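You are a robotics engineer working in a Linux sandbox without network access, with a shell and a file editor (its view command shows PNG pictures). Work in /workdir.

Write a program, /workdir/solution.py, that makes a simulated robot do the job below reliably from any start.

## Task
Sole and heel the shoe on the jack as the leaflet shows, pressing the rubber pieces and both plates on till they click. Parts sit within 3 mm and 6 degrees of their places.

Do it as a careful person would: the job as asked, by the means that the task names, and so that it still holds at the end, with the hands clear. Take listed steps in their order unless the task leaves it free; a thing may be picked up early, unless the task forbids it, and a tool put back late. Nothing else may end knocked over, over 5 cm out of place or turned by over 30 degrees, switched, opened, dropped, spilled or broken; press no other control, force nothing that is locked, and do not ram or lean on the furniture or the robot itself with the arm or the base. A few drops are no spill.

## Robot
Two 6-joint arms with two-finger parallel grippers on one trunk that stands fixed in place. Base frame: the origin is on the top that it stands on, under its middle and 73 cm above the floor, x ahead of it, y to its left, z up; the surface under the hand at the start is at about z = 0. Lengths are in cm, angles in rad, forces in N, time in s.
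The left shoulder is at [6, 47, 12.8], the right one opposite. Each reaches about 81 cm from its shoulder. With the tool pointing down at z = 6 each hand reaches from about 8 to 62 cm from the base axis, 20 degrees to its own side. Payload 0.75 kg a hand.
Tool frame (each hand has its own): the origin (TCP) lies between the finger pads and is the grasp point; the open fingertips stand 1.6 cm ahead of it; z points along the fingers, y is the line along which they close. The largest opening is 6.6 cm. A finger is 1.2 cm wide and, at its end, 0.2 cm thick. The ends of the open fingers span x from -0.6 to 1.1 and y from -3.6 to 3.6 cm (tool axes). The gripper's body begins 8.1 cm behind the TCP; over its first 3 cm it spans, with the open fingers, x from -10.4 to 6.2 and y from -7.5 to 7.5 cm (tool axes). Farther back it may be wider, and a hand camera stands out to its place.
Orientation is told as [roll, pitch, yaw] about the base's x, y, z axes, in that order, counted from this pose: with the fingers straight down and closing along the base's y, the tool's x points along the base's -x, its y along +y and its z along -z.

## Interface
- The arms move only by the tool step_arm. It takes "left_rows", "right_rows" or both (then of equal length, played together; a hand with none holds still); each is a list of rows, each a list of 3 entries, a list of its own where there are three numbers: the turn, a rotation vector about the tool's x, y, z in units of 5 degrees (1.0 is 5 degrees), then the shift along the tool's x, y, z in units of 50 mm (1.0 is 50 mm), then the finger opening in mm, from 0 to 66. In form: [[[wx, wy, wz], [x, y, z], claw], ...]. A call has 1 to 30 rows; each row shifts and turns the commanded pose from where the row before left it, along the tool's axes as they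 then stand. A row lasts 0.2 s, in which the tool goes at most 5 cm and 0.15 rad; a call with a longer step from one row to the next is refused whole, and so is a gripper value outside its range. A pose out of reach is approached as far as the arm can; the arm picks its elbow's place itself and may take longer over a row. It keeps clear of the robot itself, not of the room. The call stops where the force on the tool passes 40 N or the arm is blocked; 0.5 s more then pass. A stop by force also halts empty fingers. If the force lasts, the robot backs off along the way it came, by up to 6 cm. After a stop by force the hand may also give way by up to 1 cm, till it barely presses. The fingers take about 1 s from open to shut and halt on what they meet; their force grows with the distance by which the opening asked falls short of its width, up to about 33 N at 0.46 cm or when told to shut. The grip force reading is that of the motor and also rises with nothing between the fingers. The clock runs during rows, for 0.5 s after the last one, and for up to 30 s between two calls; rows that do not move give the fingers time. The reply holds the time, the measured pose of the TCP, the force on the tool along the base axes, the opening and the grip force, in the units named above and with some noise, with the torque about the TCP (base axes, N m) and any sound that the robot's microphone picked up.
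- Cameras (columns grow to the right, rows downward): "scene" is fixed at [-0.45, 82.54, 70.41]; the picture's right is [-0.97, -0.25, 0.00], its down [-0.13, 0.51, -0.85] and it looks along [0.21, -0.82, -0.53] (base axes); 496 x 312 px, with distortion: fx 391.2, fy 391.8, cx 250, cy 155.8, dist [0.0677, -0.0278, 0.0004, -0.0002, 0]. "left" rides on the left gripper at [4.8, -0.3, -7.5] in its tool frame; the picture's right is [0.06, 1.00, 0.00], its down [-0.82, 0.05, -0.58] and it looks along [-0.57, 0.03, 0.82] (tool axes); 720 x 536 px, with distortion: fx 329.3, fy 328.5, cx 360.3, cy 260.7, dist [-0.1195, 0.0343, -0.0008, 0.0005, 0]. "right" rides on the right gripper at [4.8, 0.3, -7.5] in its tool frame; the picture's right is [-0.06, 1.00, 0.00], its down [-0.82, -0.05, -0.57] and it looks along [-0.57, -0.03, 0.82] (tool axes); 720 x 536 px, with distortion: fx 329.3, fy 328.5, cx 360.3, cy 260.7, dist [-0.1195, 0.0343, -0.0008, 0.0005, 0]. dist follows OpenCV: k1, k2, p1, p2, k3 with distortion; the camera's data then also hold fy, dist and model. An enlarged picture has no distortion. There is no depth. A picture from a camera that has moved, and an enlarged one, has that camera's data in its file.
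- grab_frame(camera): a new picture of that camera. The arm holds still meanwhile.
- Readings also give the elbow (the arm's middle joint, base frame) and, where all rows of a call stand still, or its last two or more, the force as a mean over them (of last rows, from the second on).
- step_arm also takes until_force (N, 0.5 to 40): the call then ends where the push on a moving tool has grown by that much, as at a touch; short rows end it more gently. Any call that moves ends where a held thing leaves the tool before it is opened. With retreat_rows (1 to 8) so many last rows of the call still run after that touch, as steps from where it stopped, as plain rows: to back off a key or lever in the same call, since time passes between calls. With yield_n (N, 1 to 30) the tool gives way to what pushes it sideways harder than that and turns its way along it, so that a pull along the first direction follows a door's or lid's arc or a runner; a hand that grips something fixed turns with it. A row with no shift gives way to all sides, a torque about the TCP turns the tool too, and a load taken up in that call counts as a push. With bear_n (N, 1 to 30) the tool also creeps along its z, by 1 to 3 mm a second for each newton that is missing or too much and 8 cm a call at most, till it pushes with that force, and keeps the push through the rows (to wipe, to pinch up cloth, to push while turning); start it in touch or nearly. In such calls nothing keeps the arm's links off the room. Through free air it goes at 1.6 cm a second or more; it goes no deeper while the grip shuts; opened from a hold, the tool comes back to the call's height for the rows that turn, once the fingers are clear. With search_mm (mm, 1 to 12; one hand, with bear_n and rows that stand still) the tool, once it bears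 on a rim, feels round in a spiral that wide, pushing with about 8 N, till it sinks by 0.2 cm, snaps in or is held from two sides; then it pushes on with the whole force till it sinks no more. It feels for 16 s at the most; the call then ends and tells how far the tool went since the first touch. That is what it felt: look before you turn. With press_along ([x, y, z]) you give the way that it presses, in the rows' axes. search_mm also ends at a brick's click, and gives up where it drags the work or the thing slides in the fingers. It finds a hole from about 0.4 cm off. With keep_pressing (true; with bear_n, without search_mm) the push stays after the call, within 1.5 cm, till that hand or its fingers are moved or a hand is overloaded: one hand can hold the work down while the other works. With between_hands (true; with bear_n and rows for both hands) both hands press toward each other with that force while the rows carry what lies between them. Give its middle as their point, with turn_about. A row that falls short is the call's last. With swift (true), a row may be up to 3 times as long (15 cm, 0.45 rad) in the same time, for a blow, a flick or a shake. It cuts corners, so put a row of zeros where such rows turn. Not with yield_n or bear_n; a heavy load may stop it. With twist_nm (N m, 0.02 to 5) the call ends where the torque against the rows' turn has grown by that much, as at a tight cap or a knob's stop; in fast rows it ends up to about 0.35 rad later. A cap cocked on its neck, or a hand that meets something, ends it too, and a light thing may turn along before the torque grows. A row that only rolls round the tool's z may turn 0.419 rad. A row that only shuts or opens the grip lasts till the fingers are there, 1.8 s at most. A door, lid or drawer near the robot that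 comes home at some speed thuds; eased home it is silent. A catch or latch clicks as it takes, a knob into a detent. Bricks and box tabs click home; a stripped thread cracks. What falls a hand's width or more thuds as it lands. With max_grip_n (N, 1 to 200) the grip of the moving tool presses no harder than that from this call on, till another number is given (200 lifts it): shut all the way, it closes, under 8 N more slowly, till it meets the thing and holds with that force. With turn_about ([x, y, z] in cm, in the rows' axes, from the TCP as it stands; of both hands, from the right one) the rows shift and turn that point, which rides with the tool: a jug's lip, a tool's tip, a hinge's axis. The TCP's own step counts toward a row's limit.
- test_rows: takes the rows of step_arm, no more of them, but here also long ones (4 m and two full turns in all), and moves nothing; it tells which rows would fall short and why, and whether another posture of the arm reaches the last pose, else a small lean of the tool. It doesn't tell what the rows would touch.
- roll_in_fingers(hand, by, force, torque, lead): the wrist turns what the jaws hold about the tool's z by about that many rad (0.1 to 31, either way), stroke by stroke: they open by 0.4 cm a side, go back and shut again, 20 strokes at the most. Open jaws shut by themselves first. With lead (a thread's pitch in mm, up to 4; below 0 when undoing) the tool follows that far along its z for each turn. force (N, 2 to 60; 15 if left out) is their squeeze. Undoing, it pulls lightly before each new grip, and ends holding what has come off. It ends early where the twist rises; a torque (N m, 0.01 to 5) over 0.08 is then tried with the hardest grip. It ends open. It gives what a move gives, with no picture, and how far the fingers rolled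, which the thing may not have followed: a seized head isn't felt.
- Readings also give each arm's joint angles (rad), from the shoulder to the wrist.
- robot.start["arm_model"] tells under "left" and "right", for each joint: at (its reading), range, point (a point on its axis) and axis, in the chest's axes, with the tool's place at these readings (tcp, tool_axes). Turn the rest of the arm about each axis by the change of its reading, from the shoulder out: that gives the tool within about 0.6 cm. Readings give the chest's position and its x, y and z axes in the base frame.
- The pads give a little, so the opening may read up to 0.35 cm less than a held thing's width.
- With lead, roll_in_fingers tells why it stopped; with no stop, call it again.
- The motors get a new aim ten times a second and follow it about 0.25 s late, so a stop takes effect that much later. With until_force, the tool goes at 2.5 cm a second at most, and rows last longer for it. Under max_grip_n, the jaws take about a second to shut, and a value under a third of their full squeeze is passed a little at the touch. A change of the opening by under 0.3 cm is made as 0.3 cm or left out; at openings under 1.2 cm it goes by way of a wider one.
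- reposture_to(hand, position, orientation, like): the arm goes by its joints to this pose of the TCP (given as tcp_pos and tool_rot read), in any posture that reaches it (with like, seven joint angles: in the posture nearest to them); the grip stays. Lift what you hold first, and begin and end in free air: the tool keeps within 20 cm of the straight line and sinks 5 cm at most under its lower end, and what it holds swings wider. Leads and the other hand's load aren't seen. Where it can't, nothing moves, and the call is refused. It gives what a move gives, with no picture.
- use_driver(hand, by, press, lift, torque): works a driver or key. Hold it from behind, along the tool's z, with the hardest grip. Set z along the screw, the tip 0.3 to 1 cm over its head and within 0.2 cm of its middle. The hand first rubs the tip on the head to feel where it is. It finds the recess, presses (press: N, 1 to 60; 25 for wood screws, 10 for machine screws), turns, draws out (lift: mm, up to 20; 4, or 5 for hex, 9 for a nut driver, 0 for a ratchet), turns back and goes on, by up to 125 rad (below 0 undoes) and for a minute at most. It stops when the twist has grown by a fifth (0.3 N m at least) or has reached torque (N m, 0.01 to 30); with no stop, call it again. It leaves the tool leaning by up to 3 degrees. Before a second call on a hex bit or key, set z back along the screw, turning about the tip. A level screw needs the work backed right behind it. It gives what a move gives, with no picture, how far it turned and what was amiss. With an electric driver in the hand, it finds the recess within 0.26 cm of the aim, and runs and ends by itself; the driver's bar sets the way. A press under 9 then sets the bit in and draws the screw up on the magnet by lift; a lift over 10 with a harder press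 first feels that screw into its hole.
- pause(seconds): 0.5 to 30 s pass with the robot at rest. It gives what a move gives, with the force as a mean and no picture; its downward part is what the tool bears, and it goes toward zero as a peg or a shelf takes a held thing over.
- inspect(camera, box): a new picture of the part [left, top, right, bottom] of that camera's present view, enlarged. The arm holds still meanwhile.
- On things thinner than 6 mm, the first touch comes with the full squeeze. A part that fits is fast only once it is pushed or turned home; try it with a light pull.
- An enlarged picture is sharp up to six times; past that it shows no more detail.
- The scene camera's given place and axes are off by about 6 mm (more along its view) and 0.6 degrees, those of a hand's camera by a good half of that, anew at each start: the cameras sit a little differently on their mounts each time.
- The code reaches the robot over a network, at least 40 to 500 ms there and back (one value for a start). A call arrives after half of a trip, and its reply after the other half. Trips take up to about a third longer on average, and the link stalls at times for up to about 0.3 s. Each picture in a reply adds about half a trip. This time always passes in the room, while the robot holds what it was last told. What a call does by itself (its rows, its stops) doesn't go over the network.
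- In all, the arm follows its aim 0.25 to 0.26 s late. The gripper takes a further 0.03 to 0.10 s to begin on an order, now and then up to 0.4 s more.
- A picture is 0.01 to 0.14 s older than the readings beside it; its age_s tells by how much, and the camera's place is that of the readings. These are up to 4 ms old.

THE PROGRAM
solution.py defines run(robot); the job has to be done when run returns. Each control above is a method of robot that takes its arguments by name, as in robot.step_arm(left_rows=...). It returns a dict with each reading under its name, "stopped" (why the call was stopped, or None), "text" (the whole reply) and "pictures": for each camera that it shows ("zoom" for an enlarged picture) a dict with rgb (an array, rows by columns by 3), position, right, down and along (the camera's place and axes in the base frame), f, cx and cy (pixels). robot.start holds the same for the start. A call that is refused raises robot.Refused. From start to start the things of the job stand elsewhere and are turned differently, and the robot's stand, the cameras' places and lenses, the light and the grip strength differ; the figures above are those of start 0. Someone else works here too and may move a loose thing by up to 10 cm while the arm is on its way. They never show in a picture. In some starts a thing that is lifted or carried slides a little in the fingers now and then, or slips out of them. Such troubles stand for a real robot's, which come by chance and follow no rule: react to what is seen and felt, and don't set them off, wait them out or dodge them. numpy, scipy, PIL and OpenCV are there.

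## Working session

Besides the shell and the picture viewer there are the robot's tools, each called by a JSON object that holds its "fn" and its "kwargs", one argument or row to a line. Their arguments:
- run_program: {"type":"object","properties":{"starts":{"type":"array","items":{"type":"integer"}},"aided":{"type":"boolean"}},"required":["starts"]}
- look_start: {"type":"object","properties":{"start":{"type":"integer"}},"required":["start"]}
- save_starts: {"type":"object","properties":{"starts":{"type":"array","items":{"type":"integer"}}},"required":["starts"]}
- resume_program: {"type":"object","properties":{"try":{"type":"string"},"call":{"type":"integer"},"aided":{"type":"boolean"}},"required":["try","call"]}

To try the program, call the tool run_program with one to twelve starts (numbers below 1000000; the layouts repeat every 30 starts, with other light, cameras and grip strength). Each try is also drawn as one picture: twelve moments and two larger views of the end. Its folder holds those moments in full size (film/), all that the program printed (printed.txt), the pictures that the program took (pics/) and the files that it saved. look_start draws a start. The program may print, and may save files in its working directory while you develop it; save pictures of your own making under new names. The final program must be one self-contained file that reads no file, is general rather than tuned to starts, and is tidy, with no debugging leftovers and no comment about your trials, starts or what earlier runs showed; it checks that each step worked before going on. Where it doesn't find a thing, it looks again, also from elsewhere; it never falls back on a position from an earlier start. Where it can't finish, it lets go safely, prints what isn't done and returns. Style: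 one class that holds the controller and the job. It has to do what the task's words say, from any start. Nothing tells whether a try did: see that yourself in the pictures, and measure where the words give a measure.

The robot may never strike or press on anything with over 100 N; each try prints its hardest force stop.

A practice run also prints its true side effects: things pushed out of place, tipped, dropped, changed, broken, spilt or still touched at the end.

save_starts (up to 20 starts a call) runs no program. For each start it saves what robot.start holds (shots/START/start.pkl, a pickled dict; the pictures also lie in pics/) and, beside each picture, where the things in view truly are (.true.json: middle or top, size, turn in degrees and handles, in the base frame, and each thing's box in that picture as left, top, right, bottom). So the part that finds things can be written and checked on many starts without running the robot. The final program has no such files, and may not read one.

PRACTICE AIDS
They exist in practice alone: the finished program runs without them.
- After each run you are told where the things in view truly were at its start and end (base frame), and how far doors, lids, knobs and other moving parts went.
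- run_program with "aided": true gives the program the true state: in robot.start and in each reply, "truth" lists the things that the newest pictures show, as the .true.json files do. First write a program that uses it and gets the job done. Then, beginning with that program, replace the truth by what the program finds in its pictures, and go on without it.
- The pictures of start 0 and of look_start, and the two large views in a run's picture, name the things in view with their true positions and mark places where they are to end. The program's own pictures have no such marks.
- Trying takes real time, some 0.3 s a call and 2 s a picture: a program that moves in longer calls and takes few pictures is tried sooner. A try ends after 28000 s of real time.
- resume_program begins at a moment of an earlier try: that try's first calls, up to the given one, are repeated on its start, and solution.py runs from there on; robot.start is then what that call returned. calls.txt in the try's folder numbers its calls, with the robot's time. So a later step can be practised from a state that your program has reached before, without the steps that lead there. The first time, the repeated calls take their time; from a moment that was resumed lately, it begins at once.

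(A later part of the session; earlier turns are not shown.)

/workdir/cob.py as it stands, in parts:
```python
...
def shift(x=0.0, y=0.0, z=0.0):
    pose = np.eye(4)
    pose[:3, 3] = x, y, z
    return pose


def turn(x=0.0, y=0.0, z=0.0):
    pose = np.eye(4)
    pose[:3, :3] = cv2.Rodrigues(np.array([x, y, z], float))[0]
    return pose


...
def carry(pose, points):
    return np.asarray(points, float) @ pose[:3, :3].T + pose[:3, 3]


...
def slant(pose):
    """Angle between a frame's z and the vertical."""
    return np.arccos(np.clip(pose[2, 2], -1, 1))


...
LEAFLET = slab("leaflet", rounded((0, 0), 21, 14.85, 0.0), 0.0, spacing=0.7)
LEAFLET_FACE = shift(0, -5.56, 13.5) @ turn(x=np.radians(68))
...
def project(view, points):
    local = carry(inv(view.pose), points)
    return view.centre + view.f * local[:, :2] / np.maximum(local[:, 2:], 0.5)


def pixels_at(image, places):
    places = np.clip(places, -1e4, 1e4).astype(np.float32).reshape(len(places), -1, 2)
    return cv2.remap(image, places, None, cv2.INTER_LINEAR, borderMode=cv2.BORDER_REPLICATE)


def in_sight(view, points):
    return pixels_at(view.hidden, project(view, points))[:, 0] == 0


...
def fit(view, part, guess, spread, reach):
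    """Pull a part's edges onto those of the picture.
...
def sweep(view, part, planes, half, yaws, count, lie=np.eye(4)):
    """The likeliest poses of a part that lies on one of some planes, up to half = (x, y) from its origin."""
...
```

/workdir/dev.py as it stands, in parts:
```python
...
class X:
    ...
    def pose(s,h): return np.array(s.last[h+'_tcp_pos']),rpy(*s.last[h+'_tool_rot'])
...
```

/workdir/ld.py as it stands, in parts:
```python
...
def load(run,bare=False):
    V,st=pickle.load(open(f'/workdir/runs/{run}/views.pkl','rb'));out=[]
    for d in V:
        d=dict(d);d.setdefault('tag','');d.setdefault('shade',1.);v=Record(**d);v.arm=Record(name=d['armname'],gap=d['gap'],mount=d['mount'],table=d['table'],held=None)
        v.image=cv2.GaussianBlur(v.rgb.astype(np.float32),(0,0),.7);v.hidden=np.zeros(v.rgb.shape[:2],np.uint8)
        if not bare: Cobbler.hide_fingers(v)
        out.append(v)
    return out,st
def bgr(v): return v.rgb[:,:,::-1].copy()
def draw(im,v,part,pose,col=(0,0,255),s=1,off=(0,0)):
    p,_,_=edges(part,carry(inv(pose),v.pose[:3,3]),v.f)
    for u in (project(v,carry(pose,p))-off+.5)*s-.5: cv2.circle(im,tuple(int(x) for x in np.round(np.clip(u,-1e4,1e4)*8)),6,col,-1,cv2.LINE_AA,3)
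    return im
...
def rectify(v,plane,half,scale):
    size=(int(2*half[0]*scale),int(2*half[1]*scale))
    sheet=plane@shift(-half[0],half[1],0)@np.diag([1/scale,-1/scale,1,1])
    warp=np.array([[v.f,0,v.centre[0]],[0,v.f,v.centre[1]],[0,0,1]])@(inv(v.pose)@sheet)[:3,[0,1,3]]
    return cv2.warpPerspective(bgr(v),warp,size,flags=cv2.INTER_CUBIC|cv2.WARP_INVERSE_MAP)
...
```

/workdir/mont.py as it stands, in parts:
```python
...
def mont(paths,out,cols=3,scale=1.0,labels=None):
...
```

```bash
cd /workdir && cat src/b_shapes.py; cat ld.py; cat t8.py
```

```text
# ---------------------------------------------------------------------------- the shoe and its parts
# Shoe frame: origin under the middle of the shoe at the height of the heel seat, x to the toe.

SEAT_HEIGHT = 13.25
STATIONS = -12.5 * np.cos(np.arange(25) * np.pi / 24)
INNER_SIDE = [-0.4, -0.92, -1.6, -2.21, -2.71, -3.03, -3.095, -3.055, -2.905, -2.65, -2.46, -2.66, -3.085,
              -3.62, -4.18, -4.48, -4.51, -4.465, -4.3, -3.89, -3.33, -2.7, -2.05, -1.41, -0.97]
OUTER_SIDE = [0.41, 0.915, 1.595, 2.205, 2.695, 3.01, 3.075, 3.04, 2.99, 3.01, 3.115, 3.42, 3.755,
              4.1, 4.42, 4.51, 4.33, 4.1, 3.735, 3.14, 2.42, 1.66, 0.93, 0.24, -0.21]
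HEEL_PINS = [(-9.997, -0.004), (-7.367, -0.004)]
TOE_PINS = [(10.618, 0.758), (10.618, -1.635)]
PAD_HOLES = [(3.54, -0.04), (7.73, -0.04)]
BRASS_HOLES = [(-10.946, 1.295), (-10.946, -1.303)]
PIN_RADIUS, PIN_TIP, HEEL_PIN_TOP, TOE_PIN_TOP = 0.19, 0.115, 3.08, 2.72


def rise(x):
    """Height of the bare shoe over its heel seat."""
    return np.interp(x, [-5.24, -3.975, 0.25, 1.52], [0.0, 0.185, 1.62, 1.805])


def sole_outline(end=12.5):
    x = np.r_[STATIONS[STATIONS < end], end]
    return np.vstack([np.c_[x, np.interp(x, STATIONS, INNER_SIDE)],
                      np.c_[x, np.interp(x, STATIONS, OUTER_SIDE)][::-1]])


def rounded(middle, half_length, half_width, corner, steps=1, rear=None):
    """A rectangle whose corners are cut off in so many steps along a circle."""
    points = []
    radii = (corner, rear or corner, rear or corner, corner)
    for quarter, (sign, corner) in enumerate(zip(((1, 1), (-1, 1), (-1, -1), (1, -1)), radii)):
        angle = (quarter + np.linspace(0, 1, steps + 1)) * np.pi / 2
        centre = np.multiply(sign, (half_length - corner, half_width - corner))
        points.append(centre + corner * np.c_[np.cos(angle), np.sin(angle)])
    return np.vstack(points) + middle


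def holes(places, radius=0.25):
    return [rounded(place, radius, radius, radius, 3) for place in places]


def sample(polygon, height, spacing):
    """Points along a polygon that lies on a surface, and the directions of its sides there."""
    points, along = [], []
    for start, end in zip(polygon, np.roll(polygon, -1, axis=0)):
        length = norm(end - start)
        count = int(np.ceil(length / spacing - 1e-6))
        points += [start + (end - start) * (k + 0.5) / count for k in range(count)]
        along += [unit(end - start)] * count
    points, along = np.array(points), np.array(along)
    slope = (height(points[:, 0] + 0.01 * along[:, 0]) - height(points[:, 0])) / 0.01
    return np.c_[points, height(points[:, 0])], unit(np.c_[along, slope])


def stitches(side, inset):
    """Both edges of each stitch along one side of the outsole."""
    x = np.linspace(-4.5, 11.9, 800)
    seam = np.c_[x, np.interp(x, STATIONS, side) + inset, rise(x) + 0.5]
    way = np.gradient(seam, axis=0)
    length = np.cumsum(norm(way, axis=1))
    return [(seam[k] + np.cross(unit(way[k]), (0, 0, edge)), unit(way[k]), (0, 0, 1))
            for k in np.searchsorted(length, np.arange(0, length[-1], 0.45)) for edge in (-0.057, 0.057)]


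def ribs(middle, face):
    """The foot and the top of both flanks of each rib on the grip pad."""
    return [((middle + 0.706 * k + 0.2 * flank, y, face + z), (0, 1, 0), (flank, 0, 0))
            for k, flank, y, z in itertools.product(range(-3, 4), (-1, 1), (-1.4, -0.5, 0.5, 1.4), (0, 0.1))]


def slab(name, outline, thick, level=0.0, bent=False, marks=(), details=(), places=(), pegs=0.0, spacing=0.2, **more):
    """A flat part, drawn counterclockwise in the shoe frame where it belongs.

    Its own frame lies in the middle of its underside. marks are holes or hollows in its faces, and
    details are edges that show only from near by, each as (point, direction, the way it faces).
    More may be told:
    colour   mean and spread of its tone against the table's
    lies     how it may rest on a table
    twins    the turns that leave it the same
    grips    the lines (x, y, direction) across which it may be pinched
    gates    the x at which the fingers may come down, where the grips are nearly too wide for them
    bite     the height of the fingertips over its underside
    deeper   how much farther they go where there is room under it
    squeeze  the most force to pinch it with
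    places   where pins or pegs hold it
    entry    the height over its seat at which these engage
    pegs     the length of its own pegs
    topples  how it tips over on them
    sunk     whether it drops into a hollow
    soft     whether a pinch squeezes it
    combs    the lines across which it may stand proud of that hollow
    press    where to press it for the click
    """
    outline = np.array(outline, float)
    middle = (outline.min(axis=0) + outline.max(axis=0)) / 2
    base = rise(middle[0]) if bent else 0.0

    def height(x):
        return rise(x + middle[0]) - base if bent else np.zeros_like(x)

    def slope(x):
        return (height(x + 0.05) - height(x - 0.05)) / 0.1

    outline = outline - middle
    rim, along = sample(outline, height, spacing)
    out = unit(np.c_[along[:, 1], -along[:, 0], np.zeros(len(rim))])
    sector = np.round(np.arctan2(out[:, 1], out[:, 0]) / (np.pi / 2)).astype(int) % 4
    lines = [sample(np.array(mark) - middle, height, spacing) for mark in marks]
    inner = np.vstack([rim[:: len(rim) // 12, :2] * [k, k - 0.15] for k in (0.4, 0.75)])
    usual = dict(pins=[], pieces=[], colour=None, shiny=False, lies=[np.eye(4)], twins=[np.eye(4)], bite=0.1,
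                 deeper=0.03, squeeze=200, entry=thick, topples=np.eye(4), sunk=False, soft=False, combs=[], press=[],
                 gates=[])
    return Record(name=name, thick=thick, height=height, slope=slope, rim=rim, along=along,
                  out=out, up=unit(np.c_[-slope(rim[:, 0]), np.zeros(len(rim)), np.ones(len(rim))]),
                  weight=len(rim) / 4 / np.bincount(sector)[sector],
                  marks=np.vstack([np.zeros((0, 3))] + [points for points, _ in lines]),
                  marks_along=np.vstack([np.zeros((0, 3))] + [way for _, way in lines]),
                  details=np.reshape(details, (-1, 3, 3)) - [(*middle, level + base), (0, 0, 0), (0, 0, 0)],
                  inner=np.c_[inner, height(inner[:, 0]) + thick], size=norm(rim, axis=1).max(),
                  places=np.array([(x, y, level + base + height(x - middle[0])) for x, y in places]),
                  pegs=pegs, feet=np.array([(*place - middle, -pegs) for place in places if pegs]).reshape(-1, 3),
                  seat=shift(*middle, level + base), **{**usual, **more})


def sketch(marks=np.zeros((0, 3)), along=np.zeros((0, 3)), pins=(), pieces=()):
    """A model with no rim of its own: lines, pins as (foot, top), and (part, pose) pieces."""
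    return Record(rim=None, marks=marks, marks_along=along, pins=pins, pieces=pieces)


def squeezed(part, share):
    """A soft part as it looks when it is pinched to a share of its width."""
    narrow = [1.0, share, 1.0]
    return Record(**{**vars(part), **{key: vars(part)[key] * narrow for key in ("rim", "marks", "details", "inner")}})


def half_turns(thick, *axes):
    return [np.eye(4)] + [shift(z=thick / 2) @ turn(*np.pi * np.eye(3)[axis]) @ shift(z=-thick / 2) for axis in axes]


def lean_of(part, pose):
    """How far a part is from lying the right way up."""
    return min(slant(pose @ twin) for twin in part.twins)


def under(part, pose, points, margin=0.0):
    """Which of some points lie within a part's outline, seen from above."""
    outline = carry(pose, part.rim)[:, :2].astype(np.float32)
    return np.array([cv2.pointPolygonTest(outline, (float(x), float(y)), True) > -margin for x, y, _ in points], bool)


def blocks_of(part, pose, depth=0.0):
    """Boxes that enclose a part, slice by slice, and what lies so deep under it."""
    x = part.rim[:, 0]
    cuts = np.linspace(x.min(), x.max(), int(np.ptp(x) / 1.8) + 2)
    found = []
    for start, end in zip(cuts, cuts[1:]):
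        low, high = part.height(np.array([start, end]))
        frame = shift(start, 0, low) @ turn(y=-np.arctan2(high - low, end - start))
        across = part.rim[(x > start - 0.1) & (x < end + 0.1), 1]
        found.append(block(pose @ frame, (0, across.min(), -depth),
                           (np.hypot(end - start, high - low), across.max(), part.thick)))
    return found


def holds_of(part, lines, bite, tilts=np.arange(-0.84, 0.85, 0.12)):
    """Every way to set the fingers astride a part across some lines, with their tips at the height of bite.

    Each has the tool's pose in the part's frame, its pose as it comes down, the width there, the normal of the
    face that is turned to the hand, a cost, and whether it is near enough to the middle to carry the part level.
    """
    found = []
    for rank, (x, y, direction) in enumerate(lines):
        frame = shift(*(x, y) - part.seat[:2, 3]) @ turn(z=direction)
        local = carry(inv(frame), part.rim)
        span = local[np.abs(local[:, 0]) < 0.5, 1]
        x, y, _ = carry(frame, (0, (span.max() + span.min()) / 2, 0))
        middle = shift(x, y, part.height(x)) @ turn(y=-np.arctan(part.slope(x))) @ turn(z=direction) @ shift(z=part.thick / 2)
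        faces = [(middle @ turn(y=flip), np.ptp(span), part.thick) for flip in (0, np.pi)]
        faces += [(middle @ turn(x=roll), part.thick, 0.7) for roll in (np.pi / 2, -np.pi / 2) if np.ptp(span) < 2]
        for (face, width, depth), side, tilt in itertools.product(faces, (0, np.pi), tilts):
            corner = shift(-0.4 * np.tanh(tilt / 0.3), 0, bite - depth / 2 + 0.5 * abs(np.sin(tilt)))
            tool = face @ turn(z=side) @ corner @ turn(y=tilt) @ DOWN
            gates = [shift(gate - part.seat[0, 3] - x) @ tool for gate in part.gates] or [tool]
            found += [(tool, gate, width, face[:3, 2], 0.15 * (rank + k) + 1.5 * tilt**2, abs(x) < 4.5)
                      for k, gate in enumerate(gates)]
    return Record(**dict(zip(("tool", "gate", "width", "up", "cost", "firm"), map(np.array, zip(*found)))))


def touches_at(point, tilts, rim=None, pegs=()):
    """Every way to set the fingertips at a point of a part's frame, told like its holds.

    They are shut, or if the part's rim is given, spread as far as they both stay well on its face and off its pegs.
    """
    ways = list(itertools.product(np.arange(8) * np.pi / 4, tilts))
    frames = [shift(*point) @ turn(z=yaw) for yaw, _ in ways]
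    tools = np.array([frame @ shift(-0.4 * np.tanh(tilt / 0.3), 0, 0.5 * abs(np.sin(tilt))) @ turn(y=tilt) @ DOWN
                      for frame, (_, tilt) in zip(frames, ways)])
    spreads = np.zeros(len(ways))
    if rim is not None:
        outlines = [np.abs(carry(inv(frame), rim)) for frame in frames]
        spreads = np.minimum([1.2 * outline[outline[:, 0] < 0.6, 1].min() for outline in outlines], 4.5)
        for k, frame in enumerate(frames):
            spreads[k] = min([spreads[k]] + [max(2 * abs(y) - 1.4, 0) for x, y, _ in carry(inv(frame), np.reshape(pegs, (-1, 3)))
                                             if abs(x) < 1.1])
    return Record(tool=tools, gate=tools, width=spreads - 1.0, up=np.tile([0, 0, 1], (len(ways), 1)),
                  cost=1 + tools[:, 2, 2] + 0.3 * (spreads.max() - spreads))


def fingertips(tool, opening):
    """The corners of both fingers' ends."""
    return carry(tool, both_fingers([(-0.5, 0.1, 0), (0.5, 0.1, 0)], opening))


TAN = (0.13, -0.2, 0.03), (0.03, 0.06, 0.17)
BROWN = (0.16, 0.018, -0.45), (0.035, 0.035, 0.18)
BLACK = (-0.115, 0.213, -0.88), (0.03, 0.035, 0.22)
STEEL = (-0.105, 0.185, 0.15), (0.03, 0.04, 0.35)
WHITE = (-0.09, 0.15, 0.3), (0.03, 0.04, 0.2)
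SHADE = np.array([0.04, -0.07, -0.55])
HEEL = dict(grips=[(-8.45, 0, 0), (-7.8, 0, 0.01)], gates=[-6.1, -10.4], places=HEEL_PINS)

SHOE = slab("shoe", sole_outline(), 0.0, bent=True, spacing=0.3,
            marks=[rounded((5.88, -0.062), 2.965, 2.467, 1.193), rounded((-1.863, 0.38), 4.49, 0.77, 0.0)])
SHOE.pins = [carry(inv(SHOE.seat), [(x, y, rise(x)), (x, y, top)])
             for places, top in ((HEEL_PINS, HEEL_PIN_TOP), (TOE_PINS, TOE_PIN_TOP)) for x, y in places]
CHORD = turn(y=-0.24)
SHANK = slab("steel shank", rounded((-1.863, 0.38), 4.4, 0.7, 0.29), 0.3, -0.3, bent=True, spacing=0.12,
             colour=STEEL, shiny=True, twins=half_turns(0.3, 1),
             lies=[turn(x=roll) @ inv(CHORD) for roll in (0, np.pi / 2, -np.pi / 2)],
             grips=[(x, 0.38, 0) for x in (-1.863, -0.7, -3.0, 0.9, -4.6)], bite=-0.03, deeper=0.15,
             sunk=True, combs=[(1.3, 0.38, 0), (-4.7, 0.38, 0)])
CORK = slab("cork filler", rounded((5.88, -0.062), 2.895, 2.395, 1.19), 0.4, 1.405,
            colour=((0.21, -0.225, -0.27), (0.04, 0.05, 0.2)), twins=half_turns(0.4, 0, 1, 2),
            grips=[(5.88, -0.062, k * np.pi / 2) for k in (0, 1)] + [(5.88 + x, -0.062, 0) for x in (-1.1, 1.1)],
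            deeper=0.3, sunk=True, combs=[(7.3, -0.062, 0), (4.45, -0.062, 0)])
OUTSOLE = slab("leather outsole", sole_outline(), 0.5, 0.0, bent=True, spacing=0.3,
               marks=holes(HEEL_PINS + TOE_PINS + PAD_HOLES), colour=TAN, lies=[turn(y=0.1)],
               details=stitches(INNER_SIDE, 0.48) + stitches(OUTER_SIDE, -0.48),
               grips=[(-3.6, 0, 0.06), (-2.7, 0, 0.03), (-5.2, 0, 0.08), (-7.2, 0, 0.03)], bite=0.05,
               deeper=0.45, places=HEEL_PINS, entry=HEEL_PIN_TOP)
LIFTS = [slab(f"{kind} heel lift", sole_outline(-5.38), 0.5, level, marks=holes(HEEL_PINS, 0.28), colour=colour,
              deeper=0.35, entry=HEEL_PIN_TOP - level, **HEEL)
         for level, (kind, colour) in zip((0.5, 1.0, 1.5, 2.0), [("brown", BROWN), ("tan", TAN)] * 2)]
RUBBER = slab("rubber heel piece", sole_outline(-5.38), 0.6, 2.5, marks=holes(HEEL_PINS + BRASS_HOLES), colour=BLACK,
              soft=True, bite=0.15, deeper=0.3, entry=HEEL_PIN_TOP - 2.5, press=[(-8.68, 0), *HEEL_PINS], **HEEL)
BRASS = slab("brass heel plate", [(-12.28, 0.87), (-12.28, -0.87), (-11.95, -1.43), (-11.45, -1.95), (-10.9, -2.32),
                                  (-10.25, -2.6), (-9.65, -2.735), (-9.65, 2.735), (-10.25, 2.6), (-10.9, 2.32),
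                                  (-11.45, 1.95), (-11.95, 1.43)], 0.4, 3.1, spacing=0.15,
             colour=((0.12, -0.75, 0.0), (0.1, 0.25, 0.35)), shiny=True, grips=[(-11, 0, np.pi / 2)],
             places=BRASS_HOLES, entry=0.4, pegs=0.4, topples=turn(y=0.35), press=[(-10.9, 0), *BRASS_HOLES])
PAD = slab("rubber grip pad", rounded((5.635, -0.04), 3.295, 2.69, 1.8, 4, 1.37), 0.4, 2.305, colour=BLACK, soft=True,
           details=ribs(5.635, 2.705), grips=[(x, 0, 0) for x in (5.5, 4.4, 6.6)], deeper=0.15, squeeze=16, places=PAD_HOLES,
           entry=0.45, pegs=0.45, press=[(5.635, -0.04), *PAD_HOLES])
TOE = slab("steel toe plate", [(9.63, -3.755), (10.45, -3.28), (11.1, -2.795), (11.55, -2.34), (11.97, -1.865),
                               (12.345, -1.23), (12.345, 0.0), (11.97, 0.74), (11.55, 1.305), (11.1, 1.84),
                               (10.45, 2.47), (9.63, 3.07)], 0.4, 2.305, marks=holes(TOE_PINS), spacing=0.15,
           colour=STEEL, shiny=True, grips=[(11, -0.6, np.pi / 2)],
           places=TOE_PINS, entry=TOE_PIN_TOP - 2.305, press=[(10.65, -0.44), (10.65, 0.1), (10.65, -1.0)])
LEAFLET_ORDER = [SHANK, CORK, OUTSOLE, *LIFTS, RUBBER, BRASS, PAD, TOE]

# The boards' posts: corners (x, y, x, y) and height.
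SOLE_POSTS = [(3.3, -6.7, 7.7, -2.3, 3.6), (-10.3, -6.05, -7.2, -2.95, 1.8), (-5.1, 4.8, -4.1, 7.2, 3.6),
              (-12.9, 4.8, -11.9, 7.2, 1.8), (-0.1, 4.7, 3.1, 7.3, 1.8), (9.3, 4.7, 12.1, 7.3, 1.8)]
BOARD = slab("board", rounded((0, 0), 14, 9, 0.0), 0.8, spacing=0.4, colour=WHITE)
POSTS = sketch(pieces=[(post, post.seat) for post in (slab("post", [(a, b), (c, b), (c, d), (a, d)], 0.0, top)
                                                      for a, b, c, d, top in SOLE_POSTS)])
LEAFLET = slab("leaflet", rounded((0, 0), 21, 14.85, 0.0), 0.0, spacing=0.7)
LEAFLET_FACE = shift(0, -5.56, 13.5) @ turn(x=np.radians(68))


def footing(layers, part):
    """Of the layers on the shoe, the one that a part is to rest on, and its model less the edges that are covered."""
    top = max(k for k, layer in enumerate(layers) if under(layer.part, layer.pose, [part.seat[:3, 3]])[0])
    base, pose = layers[top].part, layers[top].pose

    def bare(points, margin):
        covered = [under(later.part, later.pose, carry(pose, points), margin) for later in layers[top + 1:]]
        return ~np.any(covered + [np.zeros(len(points), bool)], axis=0)

    marks = bare(base.marks, 0.1)
    changes = dict(weight=base.weight * bare(base.rim, 0.3), marks=base.marks[marks], marks_along=base.marks_along[marks],
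                   details=base.details[bare(base.details[:, 0], 0.3)])
    return layers[top], Record(**{**vars(base), **changes})


def pins_for(part):
    """A model of the pins that a part goes onto, in the shoe frame."""
    return sketch(pins=[(foot, foot + [0, 0, part.entry]) for foot in part.places if not part.pegs])
import pickle,cv2,numpy as np,glob
from cob import *
np.set_printoptions(precision=3,suppress=True,linewidth=200)
def load(run,bare=False):
    V,st=pickle.load(open(f'/workdir/runs/{run}/views.pkl','rb'));out=[]
    for d in V:
        d=dict(d);d.setdefault('tag','');d.setdefault('shade',1.);v=Record(**d);v.arm=Record(name=d['armname'],gap=d['gap'],mount=d['mount'],table=d['table'],held=None)
        v.image=cv2.GaussianBlur(v.rgb.astype(np.float32),(0,0),.7);v.hidden=np.zeros(v.rgb.shape[:2],np.uint8)
        if not bare: Cobbler.hide_fingers(v)
        out.append(v)
    return out,st
def bgr(v): return v.rgb[:,:,::-1].copy()
def draw(im,v,part,pose,col=(0,0,255),s=1,off=(0,0)):
    p,_,_=edges(part,carry(inv(pose),v.pose[:3,3]),v.f)
    for u in (project(v,carry(pose,p))-off+.5)*s-.5: cv2.circle(im,tuple(int(x) for x in np.round(np.clip(u,-1e4,1e4)*8)),6,col,-1,cv2.LINE_AA,3)
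    return im
def crop(v,part,pose,size=400,margin=1.25,dots=True,more=()):
    u=project(v,carry(pose,part.rim));c=(u.min(0)+u.max(0))/2;h=np.ptp(u,axis=0).max()/2*margin+6;s=size/2/h
    im=cv2.warpAffine(bgr(v),np.array([[s,0,-(c[0]-h)*s+s/2-.5],[0,s,-(c[1]-h)*s+s/2-.5]]),(size,size),flags=cv2.INTER_CUBIC)
    if dots:
        draw(im,v,part,pose,(0,0,255),s,c-h)
        for p2,q in more: draw(im,v,p2,q,(0,255,0),s,c-h)
    return im
def rectify(v,plane,half,scale):
    size=(int(2*half[0]*scale),int(2*half[1]*scale))
    sheet=plane@shift(-half[0],half[1],0)@np.diag([1/scale,-1/scale,1,1])
    warp=np.array([[v.f,0,v.centre[0]],[0,v.f,v.centre[1]],[0,0,1]])@(inv(v.pose)@sheet)[:3,[0,1,3]]
    return cv2.warpPerspective(bgr(v),warp,size,flags=cv2.INTER_CUBIC|cv2.WARP_INVERSE_MAP)
def grid(im,half,scale,step=1,col=(0,200,0)):
    o=im.copy()
    for x in np.arange(-50,50,step):
        u=int(round((x+half[0])*scale));cv2.line(o,(u,0),(u,9999),col,1);cv2.putText(im,'%g'%x,(u+1,10),0,.35,(0,0,255));cv2.putText(o,'%g'%x,(u+1,10),0,.35,(0,0,255))
        u=int(round((half[1]-x)*scale));cv2.line(o,(0,u),(9999,u),col,1);cv2.putText(im,'%g'%x,(0,u-1),0,.35,(0,0,255));cv2.putText(o,'%g'%x,(0,u-1),0,.35,(0,0,255))
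    return cv2.addWeighted(im,.6,o,.4,0)
def table(v):
    X=np.array([(x,y,0) for x in range(8,50,2) for y in range(-56,58,2)],float)
    return np.median(tone(pixels_at(v.image,project(v,X[in_sight(v,X)]))[:,0]),0)
def load15(run):
    V,st=load(run);tr={(t['name'],tuple(t['centre'])):t for v in V for t in v.truth or []}
    d=st['shoe'][:3,3]-[*[t for t in tr.values() if t['name']=='lasted shoe'][0]['centre'][:2],13.35]
    for v in V: v.table=np.median([table(w) for w in V if w.tag=='survey' and w.arm.name==v.arm.name],0)
    return V,d
P={p.name:p for p in LEAFLET_ORDER[::-1]}
from ld import *
from mont import mont
import re,pickle
runs=[r.split('/')[-1] for r in sorted(glob.glob('runs/04[1457]_*'))]
out={}
for r in runs:
    V,st=load(r);L=open(f'runs/{r}/log.txt').read()
    vs=[v for v in V[:20] if v.shade==0.2 and v.armname=='right' and v.pose[0,2]>0.25 and v.pose[2,3]>22 and 20<v.pose[0,3]<40 and v.table is None and carry(v.pose,[0,0,45])[0]>47]
    m=re.search(r'\] leaflet \S+ \S+ \[(.*?)\] \[(.*?)\]',L)
    old=None if not m else shift(*map(float,m[1].split()))@turn(*np.radians(list(map(float,m[2].split()))))@LEAFLET_FACE
    out[r]=(vs,old);print(r[4:],[v.n if hasattr(v,'n') else 0 for v in vs],end='; ')
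pickle.dump(out,open('leaf.pkl','wb'))
ims=[]
for r in ('047_start179','047_start172'):
    vs,old=out[r];ims.append(grid(rectify(vs[0],old,(23,17),20),(23,17),20,2))
mont(ims,'v/a.png',2,1,['a','b'])
```

```bash
cd /workdir && cat > t9.py <<'E'
from ld import *
from mont import mont
import pickle,sys
out=pickle.load(open('leaf.pkl','rb'))
print({r[4:]:len(v[0]) for r,v in out.items()})
ims=[];names=[]
for r in ('047_start161','044_start124','047_start179','047_start151'):
    vs,old=out[r]
    for v in vs[:3]:
        im=bgr(v)
        if old is not None: draw(im,v,LEAFLET,old)
        ims.append(im);names.append(r)
mont(ims[:9],'v/a.png',3,0.75,names[:9])
E
python t9.py; cat mont.py
```

```text
{'start104': 2, 'start110': 1, 'start93': 2, 'start94': 2, 'start124': 2, 'start130': 2, 'start137': 1, 'start139': 1, 'start126': 2, 'start127': 1, 'start135': 1, 'start143': 1, 'start144': 1, 'start146': 2, 'start151': 2, 'start152': 2, 'start158': 2, 'start159': 1, 'start161': 2, 'start163': 2, 'start171': 2, 'start172': 1, 'start175': 2, 'start177': 2, 'start178': 2, 'start179': 1}
import sys,cv2,numpy as np
def mont(paths,out,cols=3,scale=1.0,labels=None):
    ims=[cv2.imread(p) if isinstance(p,str) else p for p in paths]
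    ims=[cv2.resize(i,None,fx=scale,fy=scale,interpolation=cv2.INTER_AREA if scale<1 else cv2.INTER_CUBIC) for i in ims]
    h=max(i.shape[0] for i in ims); w=max(i.shape[1] for i in ims)
    rows=(len(ims)+cols-1)//cols
    M=np.zeros((rows*h,cols*w,3),np.uint8)
    for k,i in enumerate(ims):
        r,c=divmod(k,cols); M[r*h:r*h+i.shape[0],c*w:c*w+i.shape[1]]=i
        if labels: cv2.putText(M,str(labels[k]),(c*w+3,r*h+16),0,0.55,(0,0,255),2)
    cv2.imwrite(out,M)
```

View /workdir/v/a.png

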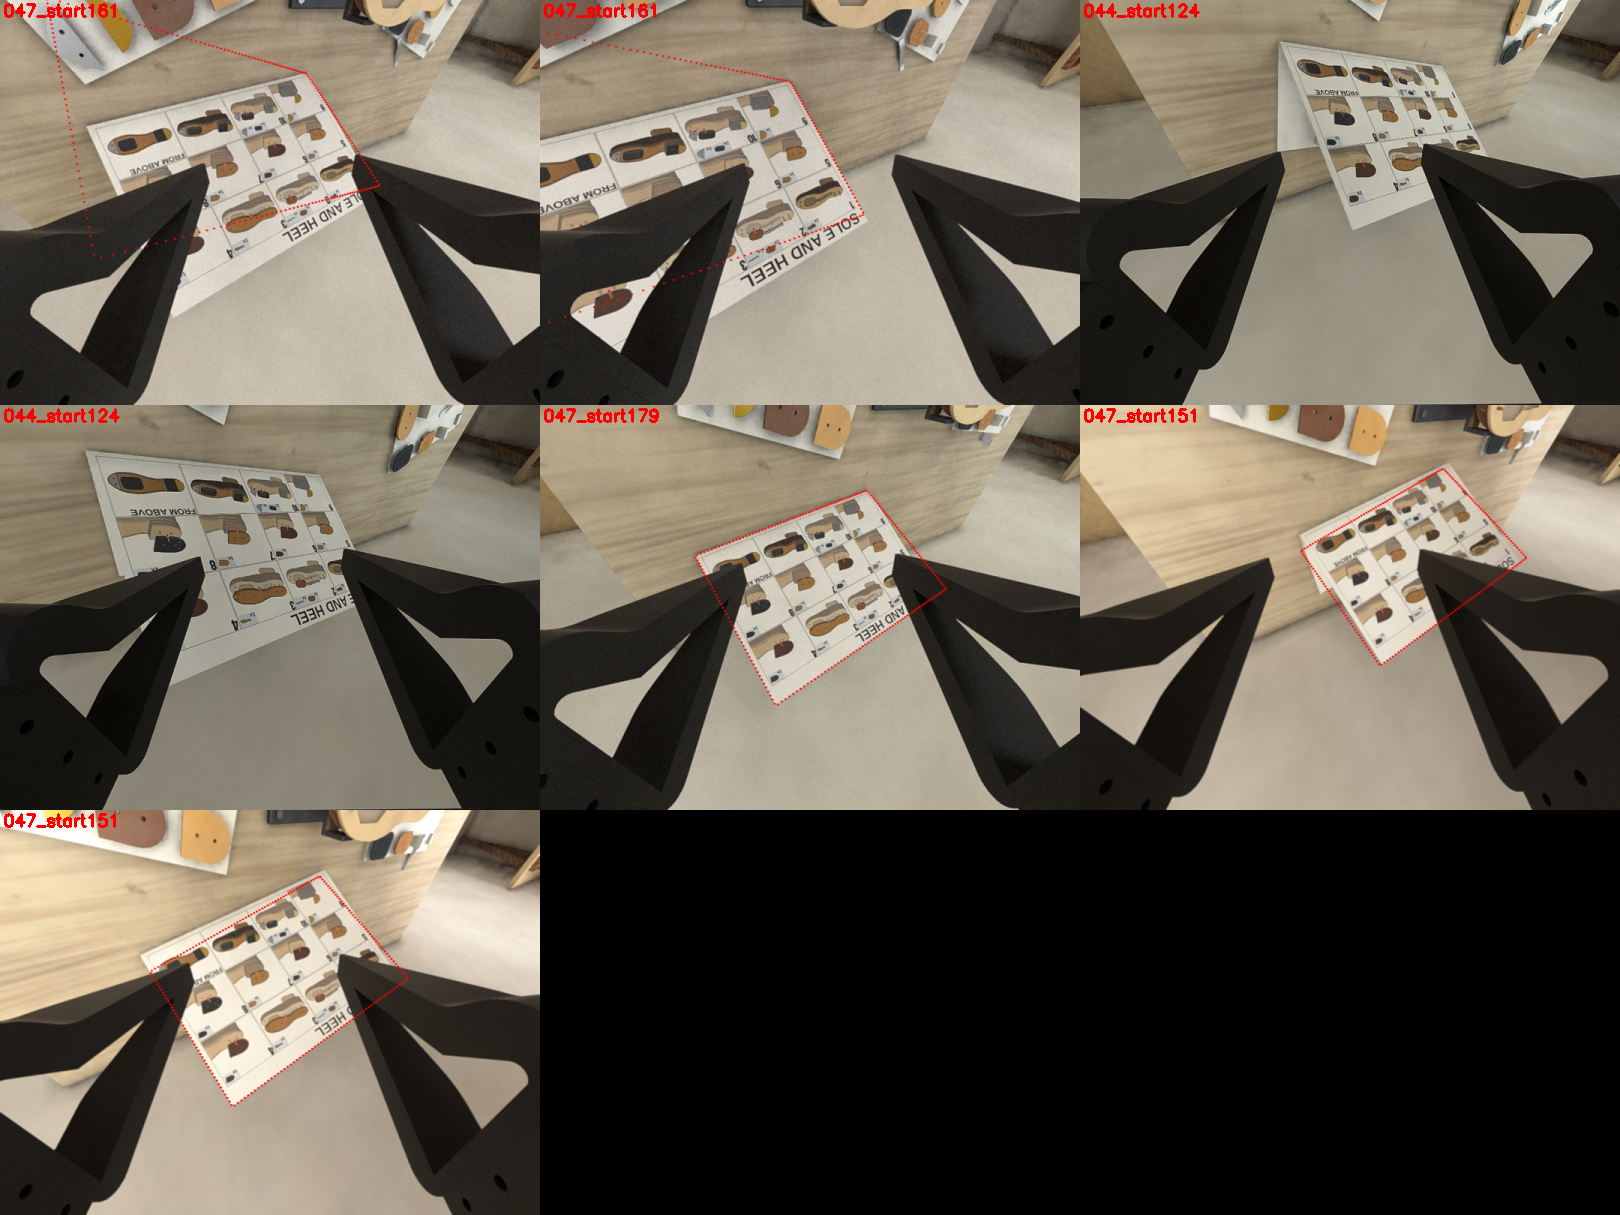

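```bash
cd /workdir && cat > t9.py <<'E'
from ld import *
from mont import mont
import pickle,sys
out=pickle.load(open('leaf.pkl','rb'))
ims=[];names=[]
for r,(vs,old) in out.items():
    if old is None or r[-3:] in ('161',): continue
    for v in vs[:1]:
        a=fit(v,LEAFLET,old,[0.08,0.08,0.1,2.5,2.5,2],1.0)
        a=fit(v,LEAFLET,a.pose,[0.08,0.08,0.1,2.5,2.5,2],0.6)
        st=a.pose@inv(LEAFLET_FACE)
        print(r[4:],'%.2f %.2f'%(a.support,a.seen),st[:3,3],np.degrees(slant(a.pose)).round(1),np.degrees(np.arcsin(a.pose[2,0])).round(1), np.degrees(np.arctan2(a.pose[1,0],a.pose[0,0])).round(1))
        if a.support>0.75: ims.append(rectify(v,a.pose,(23,17),10));names.append(r)
mont(ims[:12],'v/a.png',4,1,names[:12])
E
python t9.py
```

```text
start104 0.89 0.68 [ 56.265 -30.389  -0.126] 60.0 0.4 -81.2
start110 0.92 0.78 [ 60.602 -16.168  -0.11 ] 59.7 -0.2 -84.2
start93 0.75 0.80 [ 54.462 -12.411  -0.404] 60.3 0.3 -94.7
start94 0.92 0.77 [ 50.044 -15.602  -0.427] 59.6 0.0 -99.8
start130 0.93 0.76 [ 53.208 -21.456  -0.635] 59.6 0.5 -93.1
start137 0.80 0.74 [ 52.625 -25.052   0.002] 60.8 0.4 -95.6
start139 0.93 0.79 [ 55.712 -32.305  -0.729] 60.3 0.6 -104.9
start126 0.94 0.75 [ 56.42  -15.28   -0.256] 58.9 -0.1 -101.0
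start127 0.88 0.74 [ 52.164 -30.522  -0.27 ] 59.8 0.1 -90.3
start135 0.96 0.82 [ 53.138 -11.844  -0.483] 60.0 0.6 -77.6
start143 0.73 0.72 [ 50.296 -28.847  -1.012] 60.7 -0.9 -89.6
start144 0.94 0.72 [ 60.612 -22.254  -0.763] 59.4 0.4 -96.4
start146 0.75 0.80 [ 53.415 -19.869  -0.464] 60.1 0.5 -94.1
start151 0.39 0.81 [58.75  -8.901 -0.975] 61.8 0.2 -72.1
start152 0.87 0.34 [ 57.487 -34.984  -0.267] 68.7 3.1 -106.7
start158 0.99 0.38 [ 63.336 -27.314   1.061] 68.3 0.1 -92.2
start159 0.73 0.70 [ 62.256 -20.647  -0.968] 59.8 1.2 -89.9
start163 0.45 0.75 [ 51.616 -22.013   0.253] 66.8 -1.3 -104.7
start171 0.90 0.69 [ 54.448 -37.612  -0.738] 59.5 0.4 -86.5
start172 0.95 0.72 [ 61.989 -21.343  -0.105] 60.3 -0.2 -85.7
start175 0.84 0.81 [ 56.682 -14.17   -0.639] 59.2 0.8 -88.5
start177 0.60 0.82 [ 52.754 -13.95    0.354] 66.8 0.9 -83.8
start178 0.96 0.81 [ 59.435 -10.908   0.175] 60.4 0.5 -83.8
start179 0.93 0.72 [ 59.815 -23.832  -0.463] 59.9 0.5 -83.7
```

View /workdir/v/a.png

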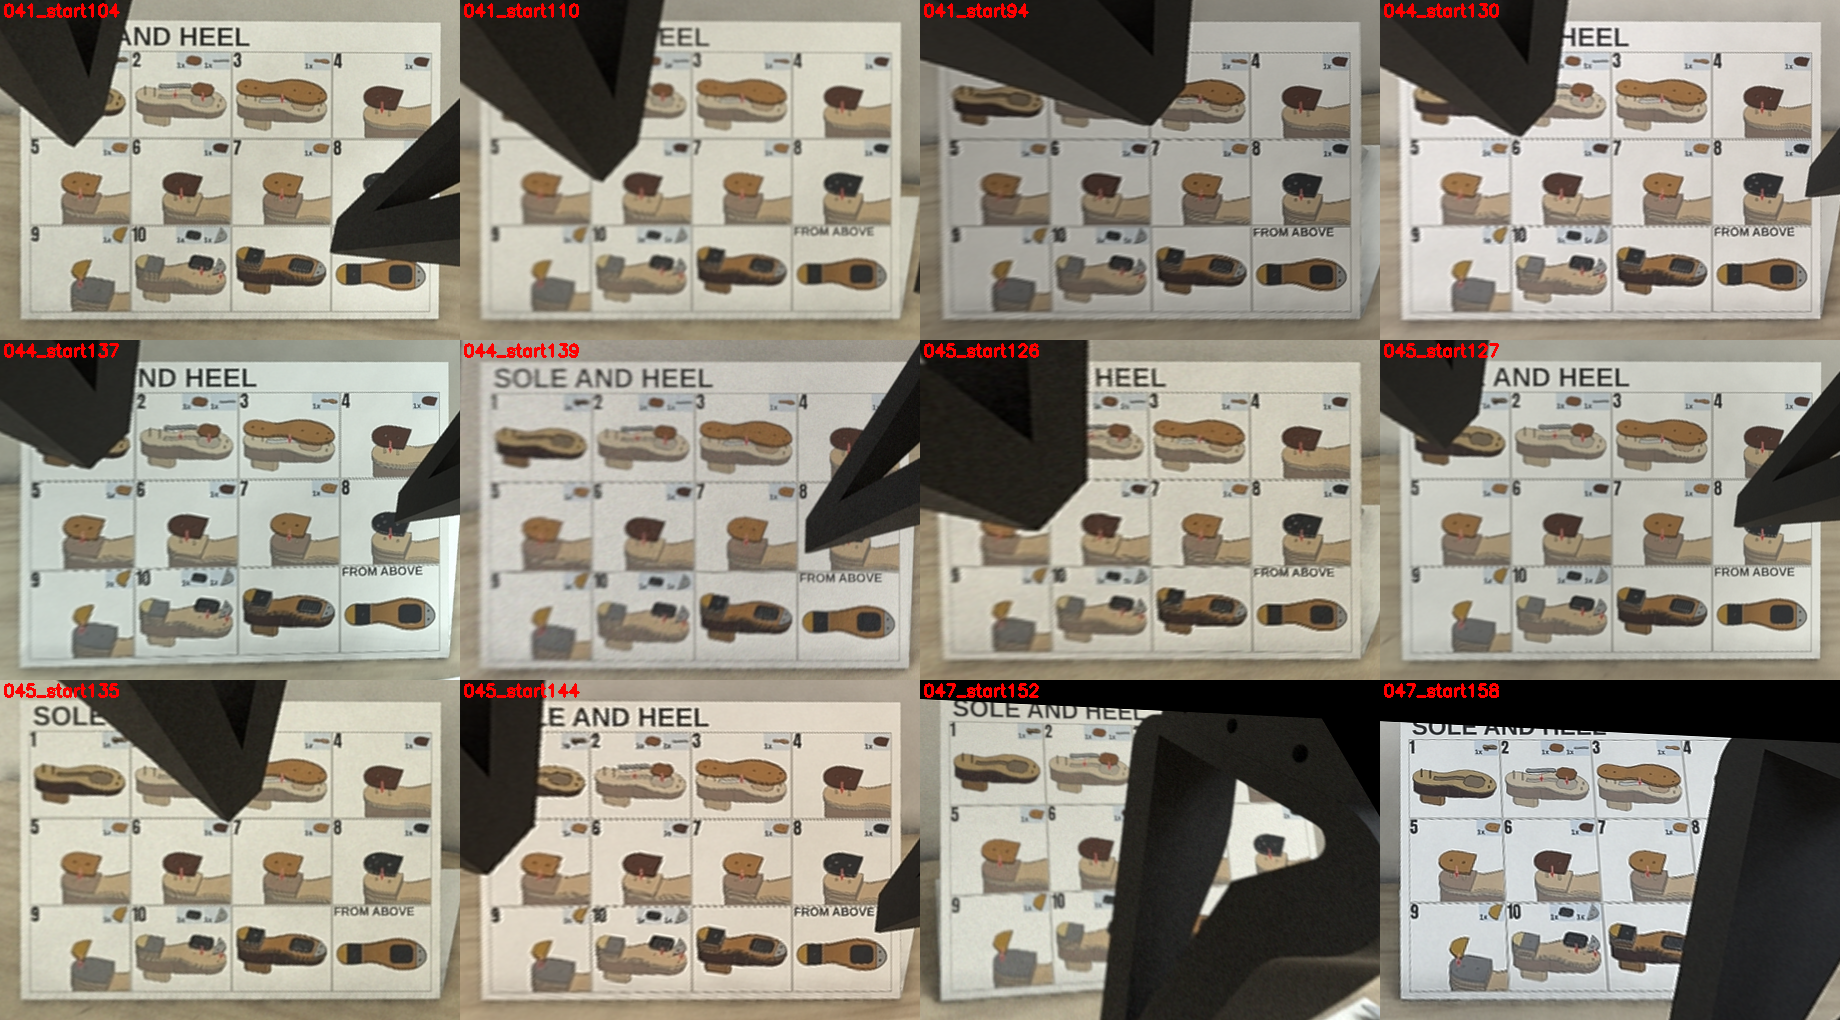

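```bash
cd /workdir && cat > t9.py <<'E'
from ld import *
import cob
from mont import mont
import pickle,sys,time
out=pickle.load(open('leaf.pkl','rb'))
TR={124:(49.3,-14.8,-99),130:(51.7,-21.3,-93),137:(50,-25.8,-95),139:(53.7,-32.5,-105),126:(55,-15,-101),127:(50.8,-30.6,-90),143:(49,-28.9,-90),146:(52,-20.8,-93),151:(54,-11.6,-79),152:(56,-33.8,-100),158:(61.9,-26.9,-91),159:(61,-20.6,-89),161:(53.5,-31.8,-87),163:(48.3,-21.5,-106),171:(53.7,-37.5,-87),172:(60.4,-22.1,-86),177:(50.9,-13.6,-83),178:(58.3,-11,-84),179:(58.7,-24.2,-84),110:(59.2,-15.4,-83)}
FACE=shift(z=13.0)@turn(x=np.radians(60))
INK=np.array([(x,y,0) for x in (-14.5,-4.8,5.2,15.3) for y in (7,-1.6)]+[(-13.5,-12.6,0),(-5,-10.2,0),(5,-9.8,0),(15,-10.3,0)],float)
PAP=np.array([(x,y,0) for x in (-14.5,-4.8,5.2,15.3) for y in (10.1,1.4)]+[(-17.5,-11,0),(-3.5,-13.3,0),(6.5,-13.3,0),(15,-13.3,0)],float)
def printed(view,pose):
    ink,pap=(carry(pose,p) for p in (INK,PAP))
    shown=in_sight(view,ink)&in_sight(view,pap)
    d,l=(pixels_at(view.image,project(view,p))[shown,0].sum(axis=1) for p in (ink,pap))
    return (d<0.85*l).sum(),shown.sum()
for r,(vs,old) in out.items():
    n=int(r.split('start')[1])
    for v in vs:
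        t=time.time()
        stands=[shift(x,-22)@turn(z=yaw) for x in np.arange(42,66,3) for yaw in np.arange(-2.0,-1.1,0.14)]
        g=sweep(v,LEAFLET,[s@FACE for s in stands],(26,0.5),(0.0,),5)
        rs=[fit(v,LEAFLET,x,[0.02,0.02,0.1,2.5,2.5,0.4],1.5) for x in g]
        rs.sort(key=lambda a:-a.support*min(a.seen,.6))
        a=rs[0];yaw=np.degrees(np.arctan2(a.pose[1,0],a.pose[0,0]))
        print(n,'%.2f %.2f'%(a.support,a.seen),printed(v,a.pose),(np.r_[a.pose[:2,3],yaw]-TR.get(n,(np.nan,)*3)).round(1),a.pose[2,3].round(1),'|',['%.2f %d/%d'%(b.support,*printed(v,b.pose)) for b in rs[1:4]],'%.1fs'%(time.time()-t))
E
python t9.py
```

```text
104 0.62 0.67 (np.int64(9), np.int64(9)) [nan nan nan] 13.9 | ['0.27 3/9', '0.23 4/11', '0.15 4/10'] 0.8s
104 0.76 0.69 (np.int64(0), np.int64(7)) [nan nan nan] 11.3 | ['0.55 7/8', '0.35 5/10', '0.16 2/12'] 0.9s
110 0.92 0.78 (np.int64(8), np.int64(8)) [-2.1 -1.2 -1.1] 14.0 | ['0.43 7/11', '0.41 3/10', '0.30 2/11'] 0.9s
93 0.95 0.81 (np.int64(10), np.int64(10)) [nan nan nan] 13.6 | ['0.39 3/9', '0.31 0/11', '0.26 3/10'] 0.6s
93 0.86 0.71 (np.int64(9), np.int64(10)) [nan nan nan] 13.7 | ['0.31 3/10', '0.30 2/10', '0.25 2/9'] 0.8s
94 0.91 0.77 (np.int64(10), np.int64(10)) [nan nan nan] 13.7 | ['0.33 3/10', '0.21 3/11', '0.18 2/10'] 0.8s
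94 0.86 0.71 (np.int64(9), np.int64(10)) [nan nan nan] 13.8 | ['0.23 2/10', '0.17 3/12', '0.16 3/10'] 0.8s
124 0.94 0.78 (np.int64(10), np.int64(10)) [-2.7 -0.3 -1. ] 13.6 | ['0.36 1/9', '0.27 2/10', '0.27 3/11'] 0.6s
124 0.87 0.71 (np.int64(8), np.int64(9)) [-2.8 -0.4 -0.9] 13.6 | ['0.38 2/10', '0.21 2/10', '0.17 4/11'] 0.7s
130 0.95 0.76 (np.int64(10), np.int64(10)) [-2.   0.2 -0.1] 13.5 | ['0.34 0/10', '0.25 1/12', '0.15 2/10'] 0.6s
130 0.84 0.70 (np.int64(8), np.int64(9)) [-1.9  0.5 -0.3] 13.5 | ['0.28 4/10', '0.26 3/11', '0.21 2/12'] 0.7s
137 0.59 0.73 (np.int64(7), np.int64(10)) [0.7 0.5 6.1] 13.2 | ['0.29 4/11', '0.18 5/12', '0.15 1/11'] 0.6s
139 0.90 0.80 (np.int64(9), np.int64(10)) [-2.6  0.4  0. ] 13.7 | ['0.27 5/12', '0.25 3/10', '0.24 4/10'] 0.6s
126 0.86 0.75 (np.int64(9), np.int64(9)) [-2.2  0.1  0.1] 14.0 | ['0.45 7/11', '0.39 2/12', '0.28 2/9'] 0.7s
126 0.90 0.83 (np.int64(10), np.int64(11)) [-2.2  0.4  0. ] 13.7 | ['0.30 3/11', '0.27 4/12', '0.21 3/11'] 0.8s
127 0.88 0.74 (np.int64(9), np.int64(10)) [-2.2  0.1 -0.3] 13.9 | ['0.26 2/11', '0.23 2/9', '0.22 8/11'] 0.8s
135 0.96 0.82 (np.int64(9), np.int64(9)) [nan nan nan] 13.6 | ['0.30 1/11', '0.28 2/11', '0.26 1/11'] 0.7s
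143 0.83 0.72 (np.int64(10), np.int64(10)) [-1.9 -0.1 -0. ] 13.5 | ['0.29 2/9', '0.27 2/10', '0.14 3/9'] 0.7s
144 0.94 0.72 (np.int64(9), np.int64(10)) [nan nan nan] 13.4 | ['0.29 3/11', '0.24 5/10', '0.24 3/10'] 0.7s
146 0.70 0.77 (np.int64(6), np.int64(10)) [-0.4  1.2  3.7] 13.0 | ['0.35 1/9', '0.29 5/10', '0.26 2/10'] 0.6s
146 0.73 0.68 (np.int64(7), np.int64(10)) [-0.5  0.7  4.2] 13.0 | ['0.26 5/11', '0.26 2/12', '0.20 3/12'] 0.8s
151 0.85 0.79 (np.int64(8), np.int64(8)) [-1.4  0.4  1.2] 14.1 | ['0.31 2/9', '0.29 5/10', '0.21 3/10'] 0.7s
151 0.77 0.73 (np.int64(9), np.int64(10)) [-1.   0.5  2.4] 14.0 | ['0.48 4/9', '0.26 1/10', '0.25 2/11'] 0.8s
152 0.19 0.55 (np.int64(2), np.int64(8)) [-14.2  24.4  27.7] 12.3 | ['0.24 3/11', '0.22 3/11', '0.18 1/9'] 0.7s
152 0.91 0.81 (np.int64(9), np.int64(10)) [-2.   1.   0.3] 13.6 | ['0.28 4/9', '0.24 5/12', '0.20 2/10'] 0.7s
158 0.38 0.54 (np.int64(8), np.int64(12)) [-1.  10.1 -0.6] 12.6 | ['0.36 6/10', '0.28 3/11', '0.26 1/11'] 0.5s
158 0.91 0.75 (np.int64(11), np.int64(11)) [-2.2  0.1 -0.9] 13.5 | ['0.52 4/12', '0.33 2/11', '0.25 3/10'] 0.6s
159 0.96 0.70 (np.int64(9), np.int64(10)) [-2.4 -0.5 -0.2] 13.4 | ['0.41 1/10', '0.21 4/12', '0.17 2/9'] 0.6s
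161 0.70 0.70 (np.int64(9), np.int64(10)) [-2.   0.1  1.4] 13.3 | ['0.46 1/11', '0.31 3/11', '0.26 2/11'] 0.6s
161 0.86 0.63 (np.int64(7), np.int64(7)) [-2.1  0.4  0.4] 12.7 | ['0.35 1/11', '0.22 0/11', '0.21 4/10'] 0.6s
163 0.89 0.78 (np.int64(9), np.int64(9)) [-2.4 -0.4 -0.5] 13.8 | ['0.37 2/10', '0.31 3/9', '0.27 2/9'] 0.6s
163 0.90 0.78 (np.int64(9), np.int64(10)) [-2.4 -0.2 -0.5] 13.7 | ['0.46 1/12', '0.26 4/10', '0.20 2/12'] 0.6s
171 0.80 0.69 (np.int64(8), np.int64(9)) [-2.6  0.2  0. ] 13.3 | ['0.39 1/11', '0.24 3/11', '0.21 5/11'] 0.5s
171 0.38 0.91 (np.int64(1), np.int64(11)) [-8.8 40.8  4.1] 13.3 | ['0.25 0/10', '0.21 5/11', '0.20 3/10'] 0.5s
172 0.55 0.73 (np.int64(9), np.int64(10)) [-2.1  0.3  1.3] 13.8 | ['0.46 4/12', '0.27 5/11', '0.18 1/11'] 0.4s
175 0.73 0.81 (np.int64(7), np.int64(10)) [nan nan nan] 14.6 | ['0.46 4/10', '0.41 4/11', '0.32 3/10'] 0.5s
175 0.89 0.70 (np.int64(10), np.int64(10)) [nan nan nan] 13.6 | ['0.26 4/11', '0.21 3/10', '0.21 4/9'] 0.6s
177 0.85 0.82 (np.int64(10), np.int64(10)) [-2.1  0.1 -0.8] 13.7 | ['0.35 1/11', '0.22 2/10', '0.18 1/10'] 0.6s
177 0.88 0.72 (np.int64(9), np.int64(10)) [-2.3 -0.6 -0.5] 13.8 | ['0.44 2/10', '0.21 2/10', '0.19 2/9'] 0.7s
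178 0.86 0.82 (np.int64(9), np.int64(9)) [-2.1  0.4  1.3] 13.3 | ['0.27 2/11', '0.25 1/9', '0.17 5/12'] 0.5s
178 0.92 0.72 (np.int64(11), np.int64(11)) [-2.6  0.1  0.1] 14.2 | ['0.29 4/11', '0.27 3/10', '0.24 1/10'] 0.6s
179 0.92 0.72 (np.int64(10), np.int64(10)) [-2.5  0.1  0.3] 13.7 | ['0.59 2/9', '0.41 2/10', '0.30 2/9'] 0.5s
```

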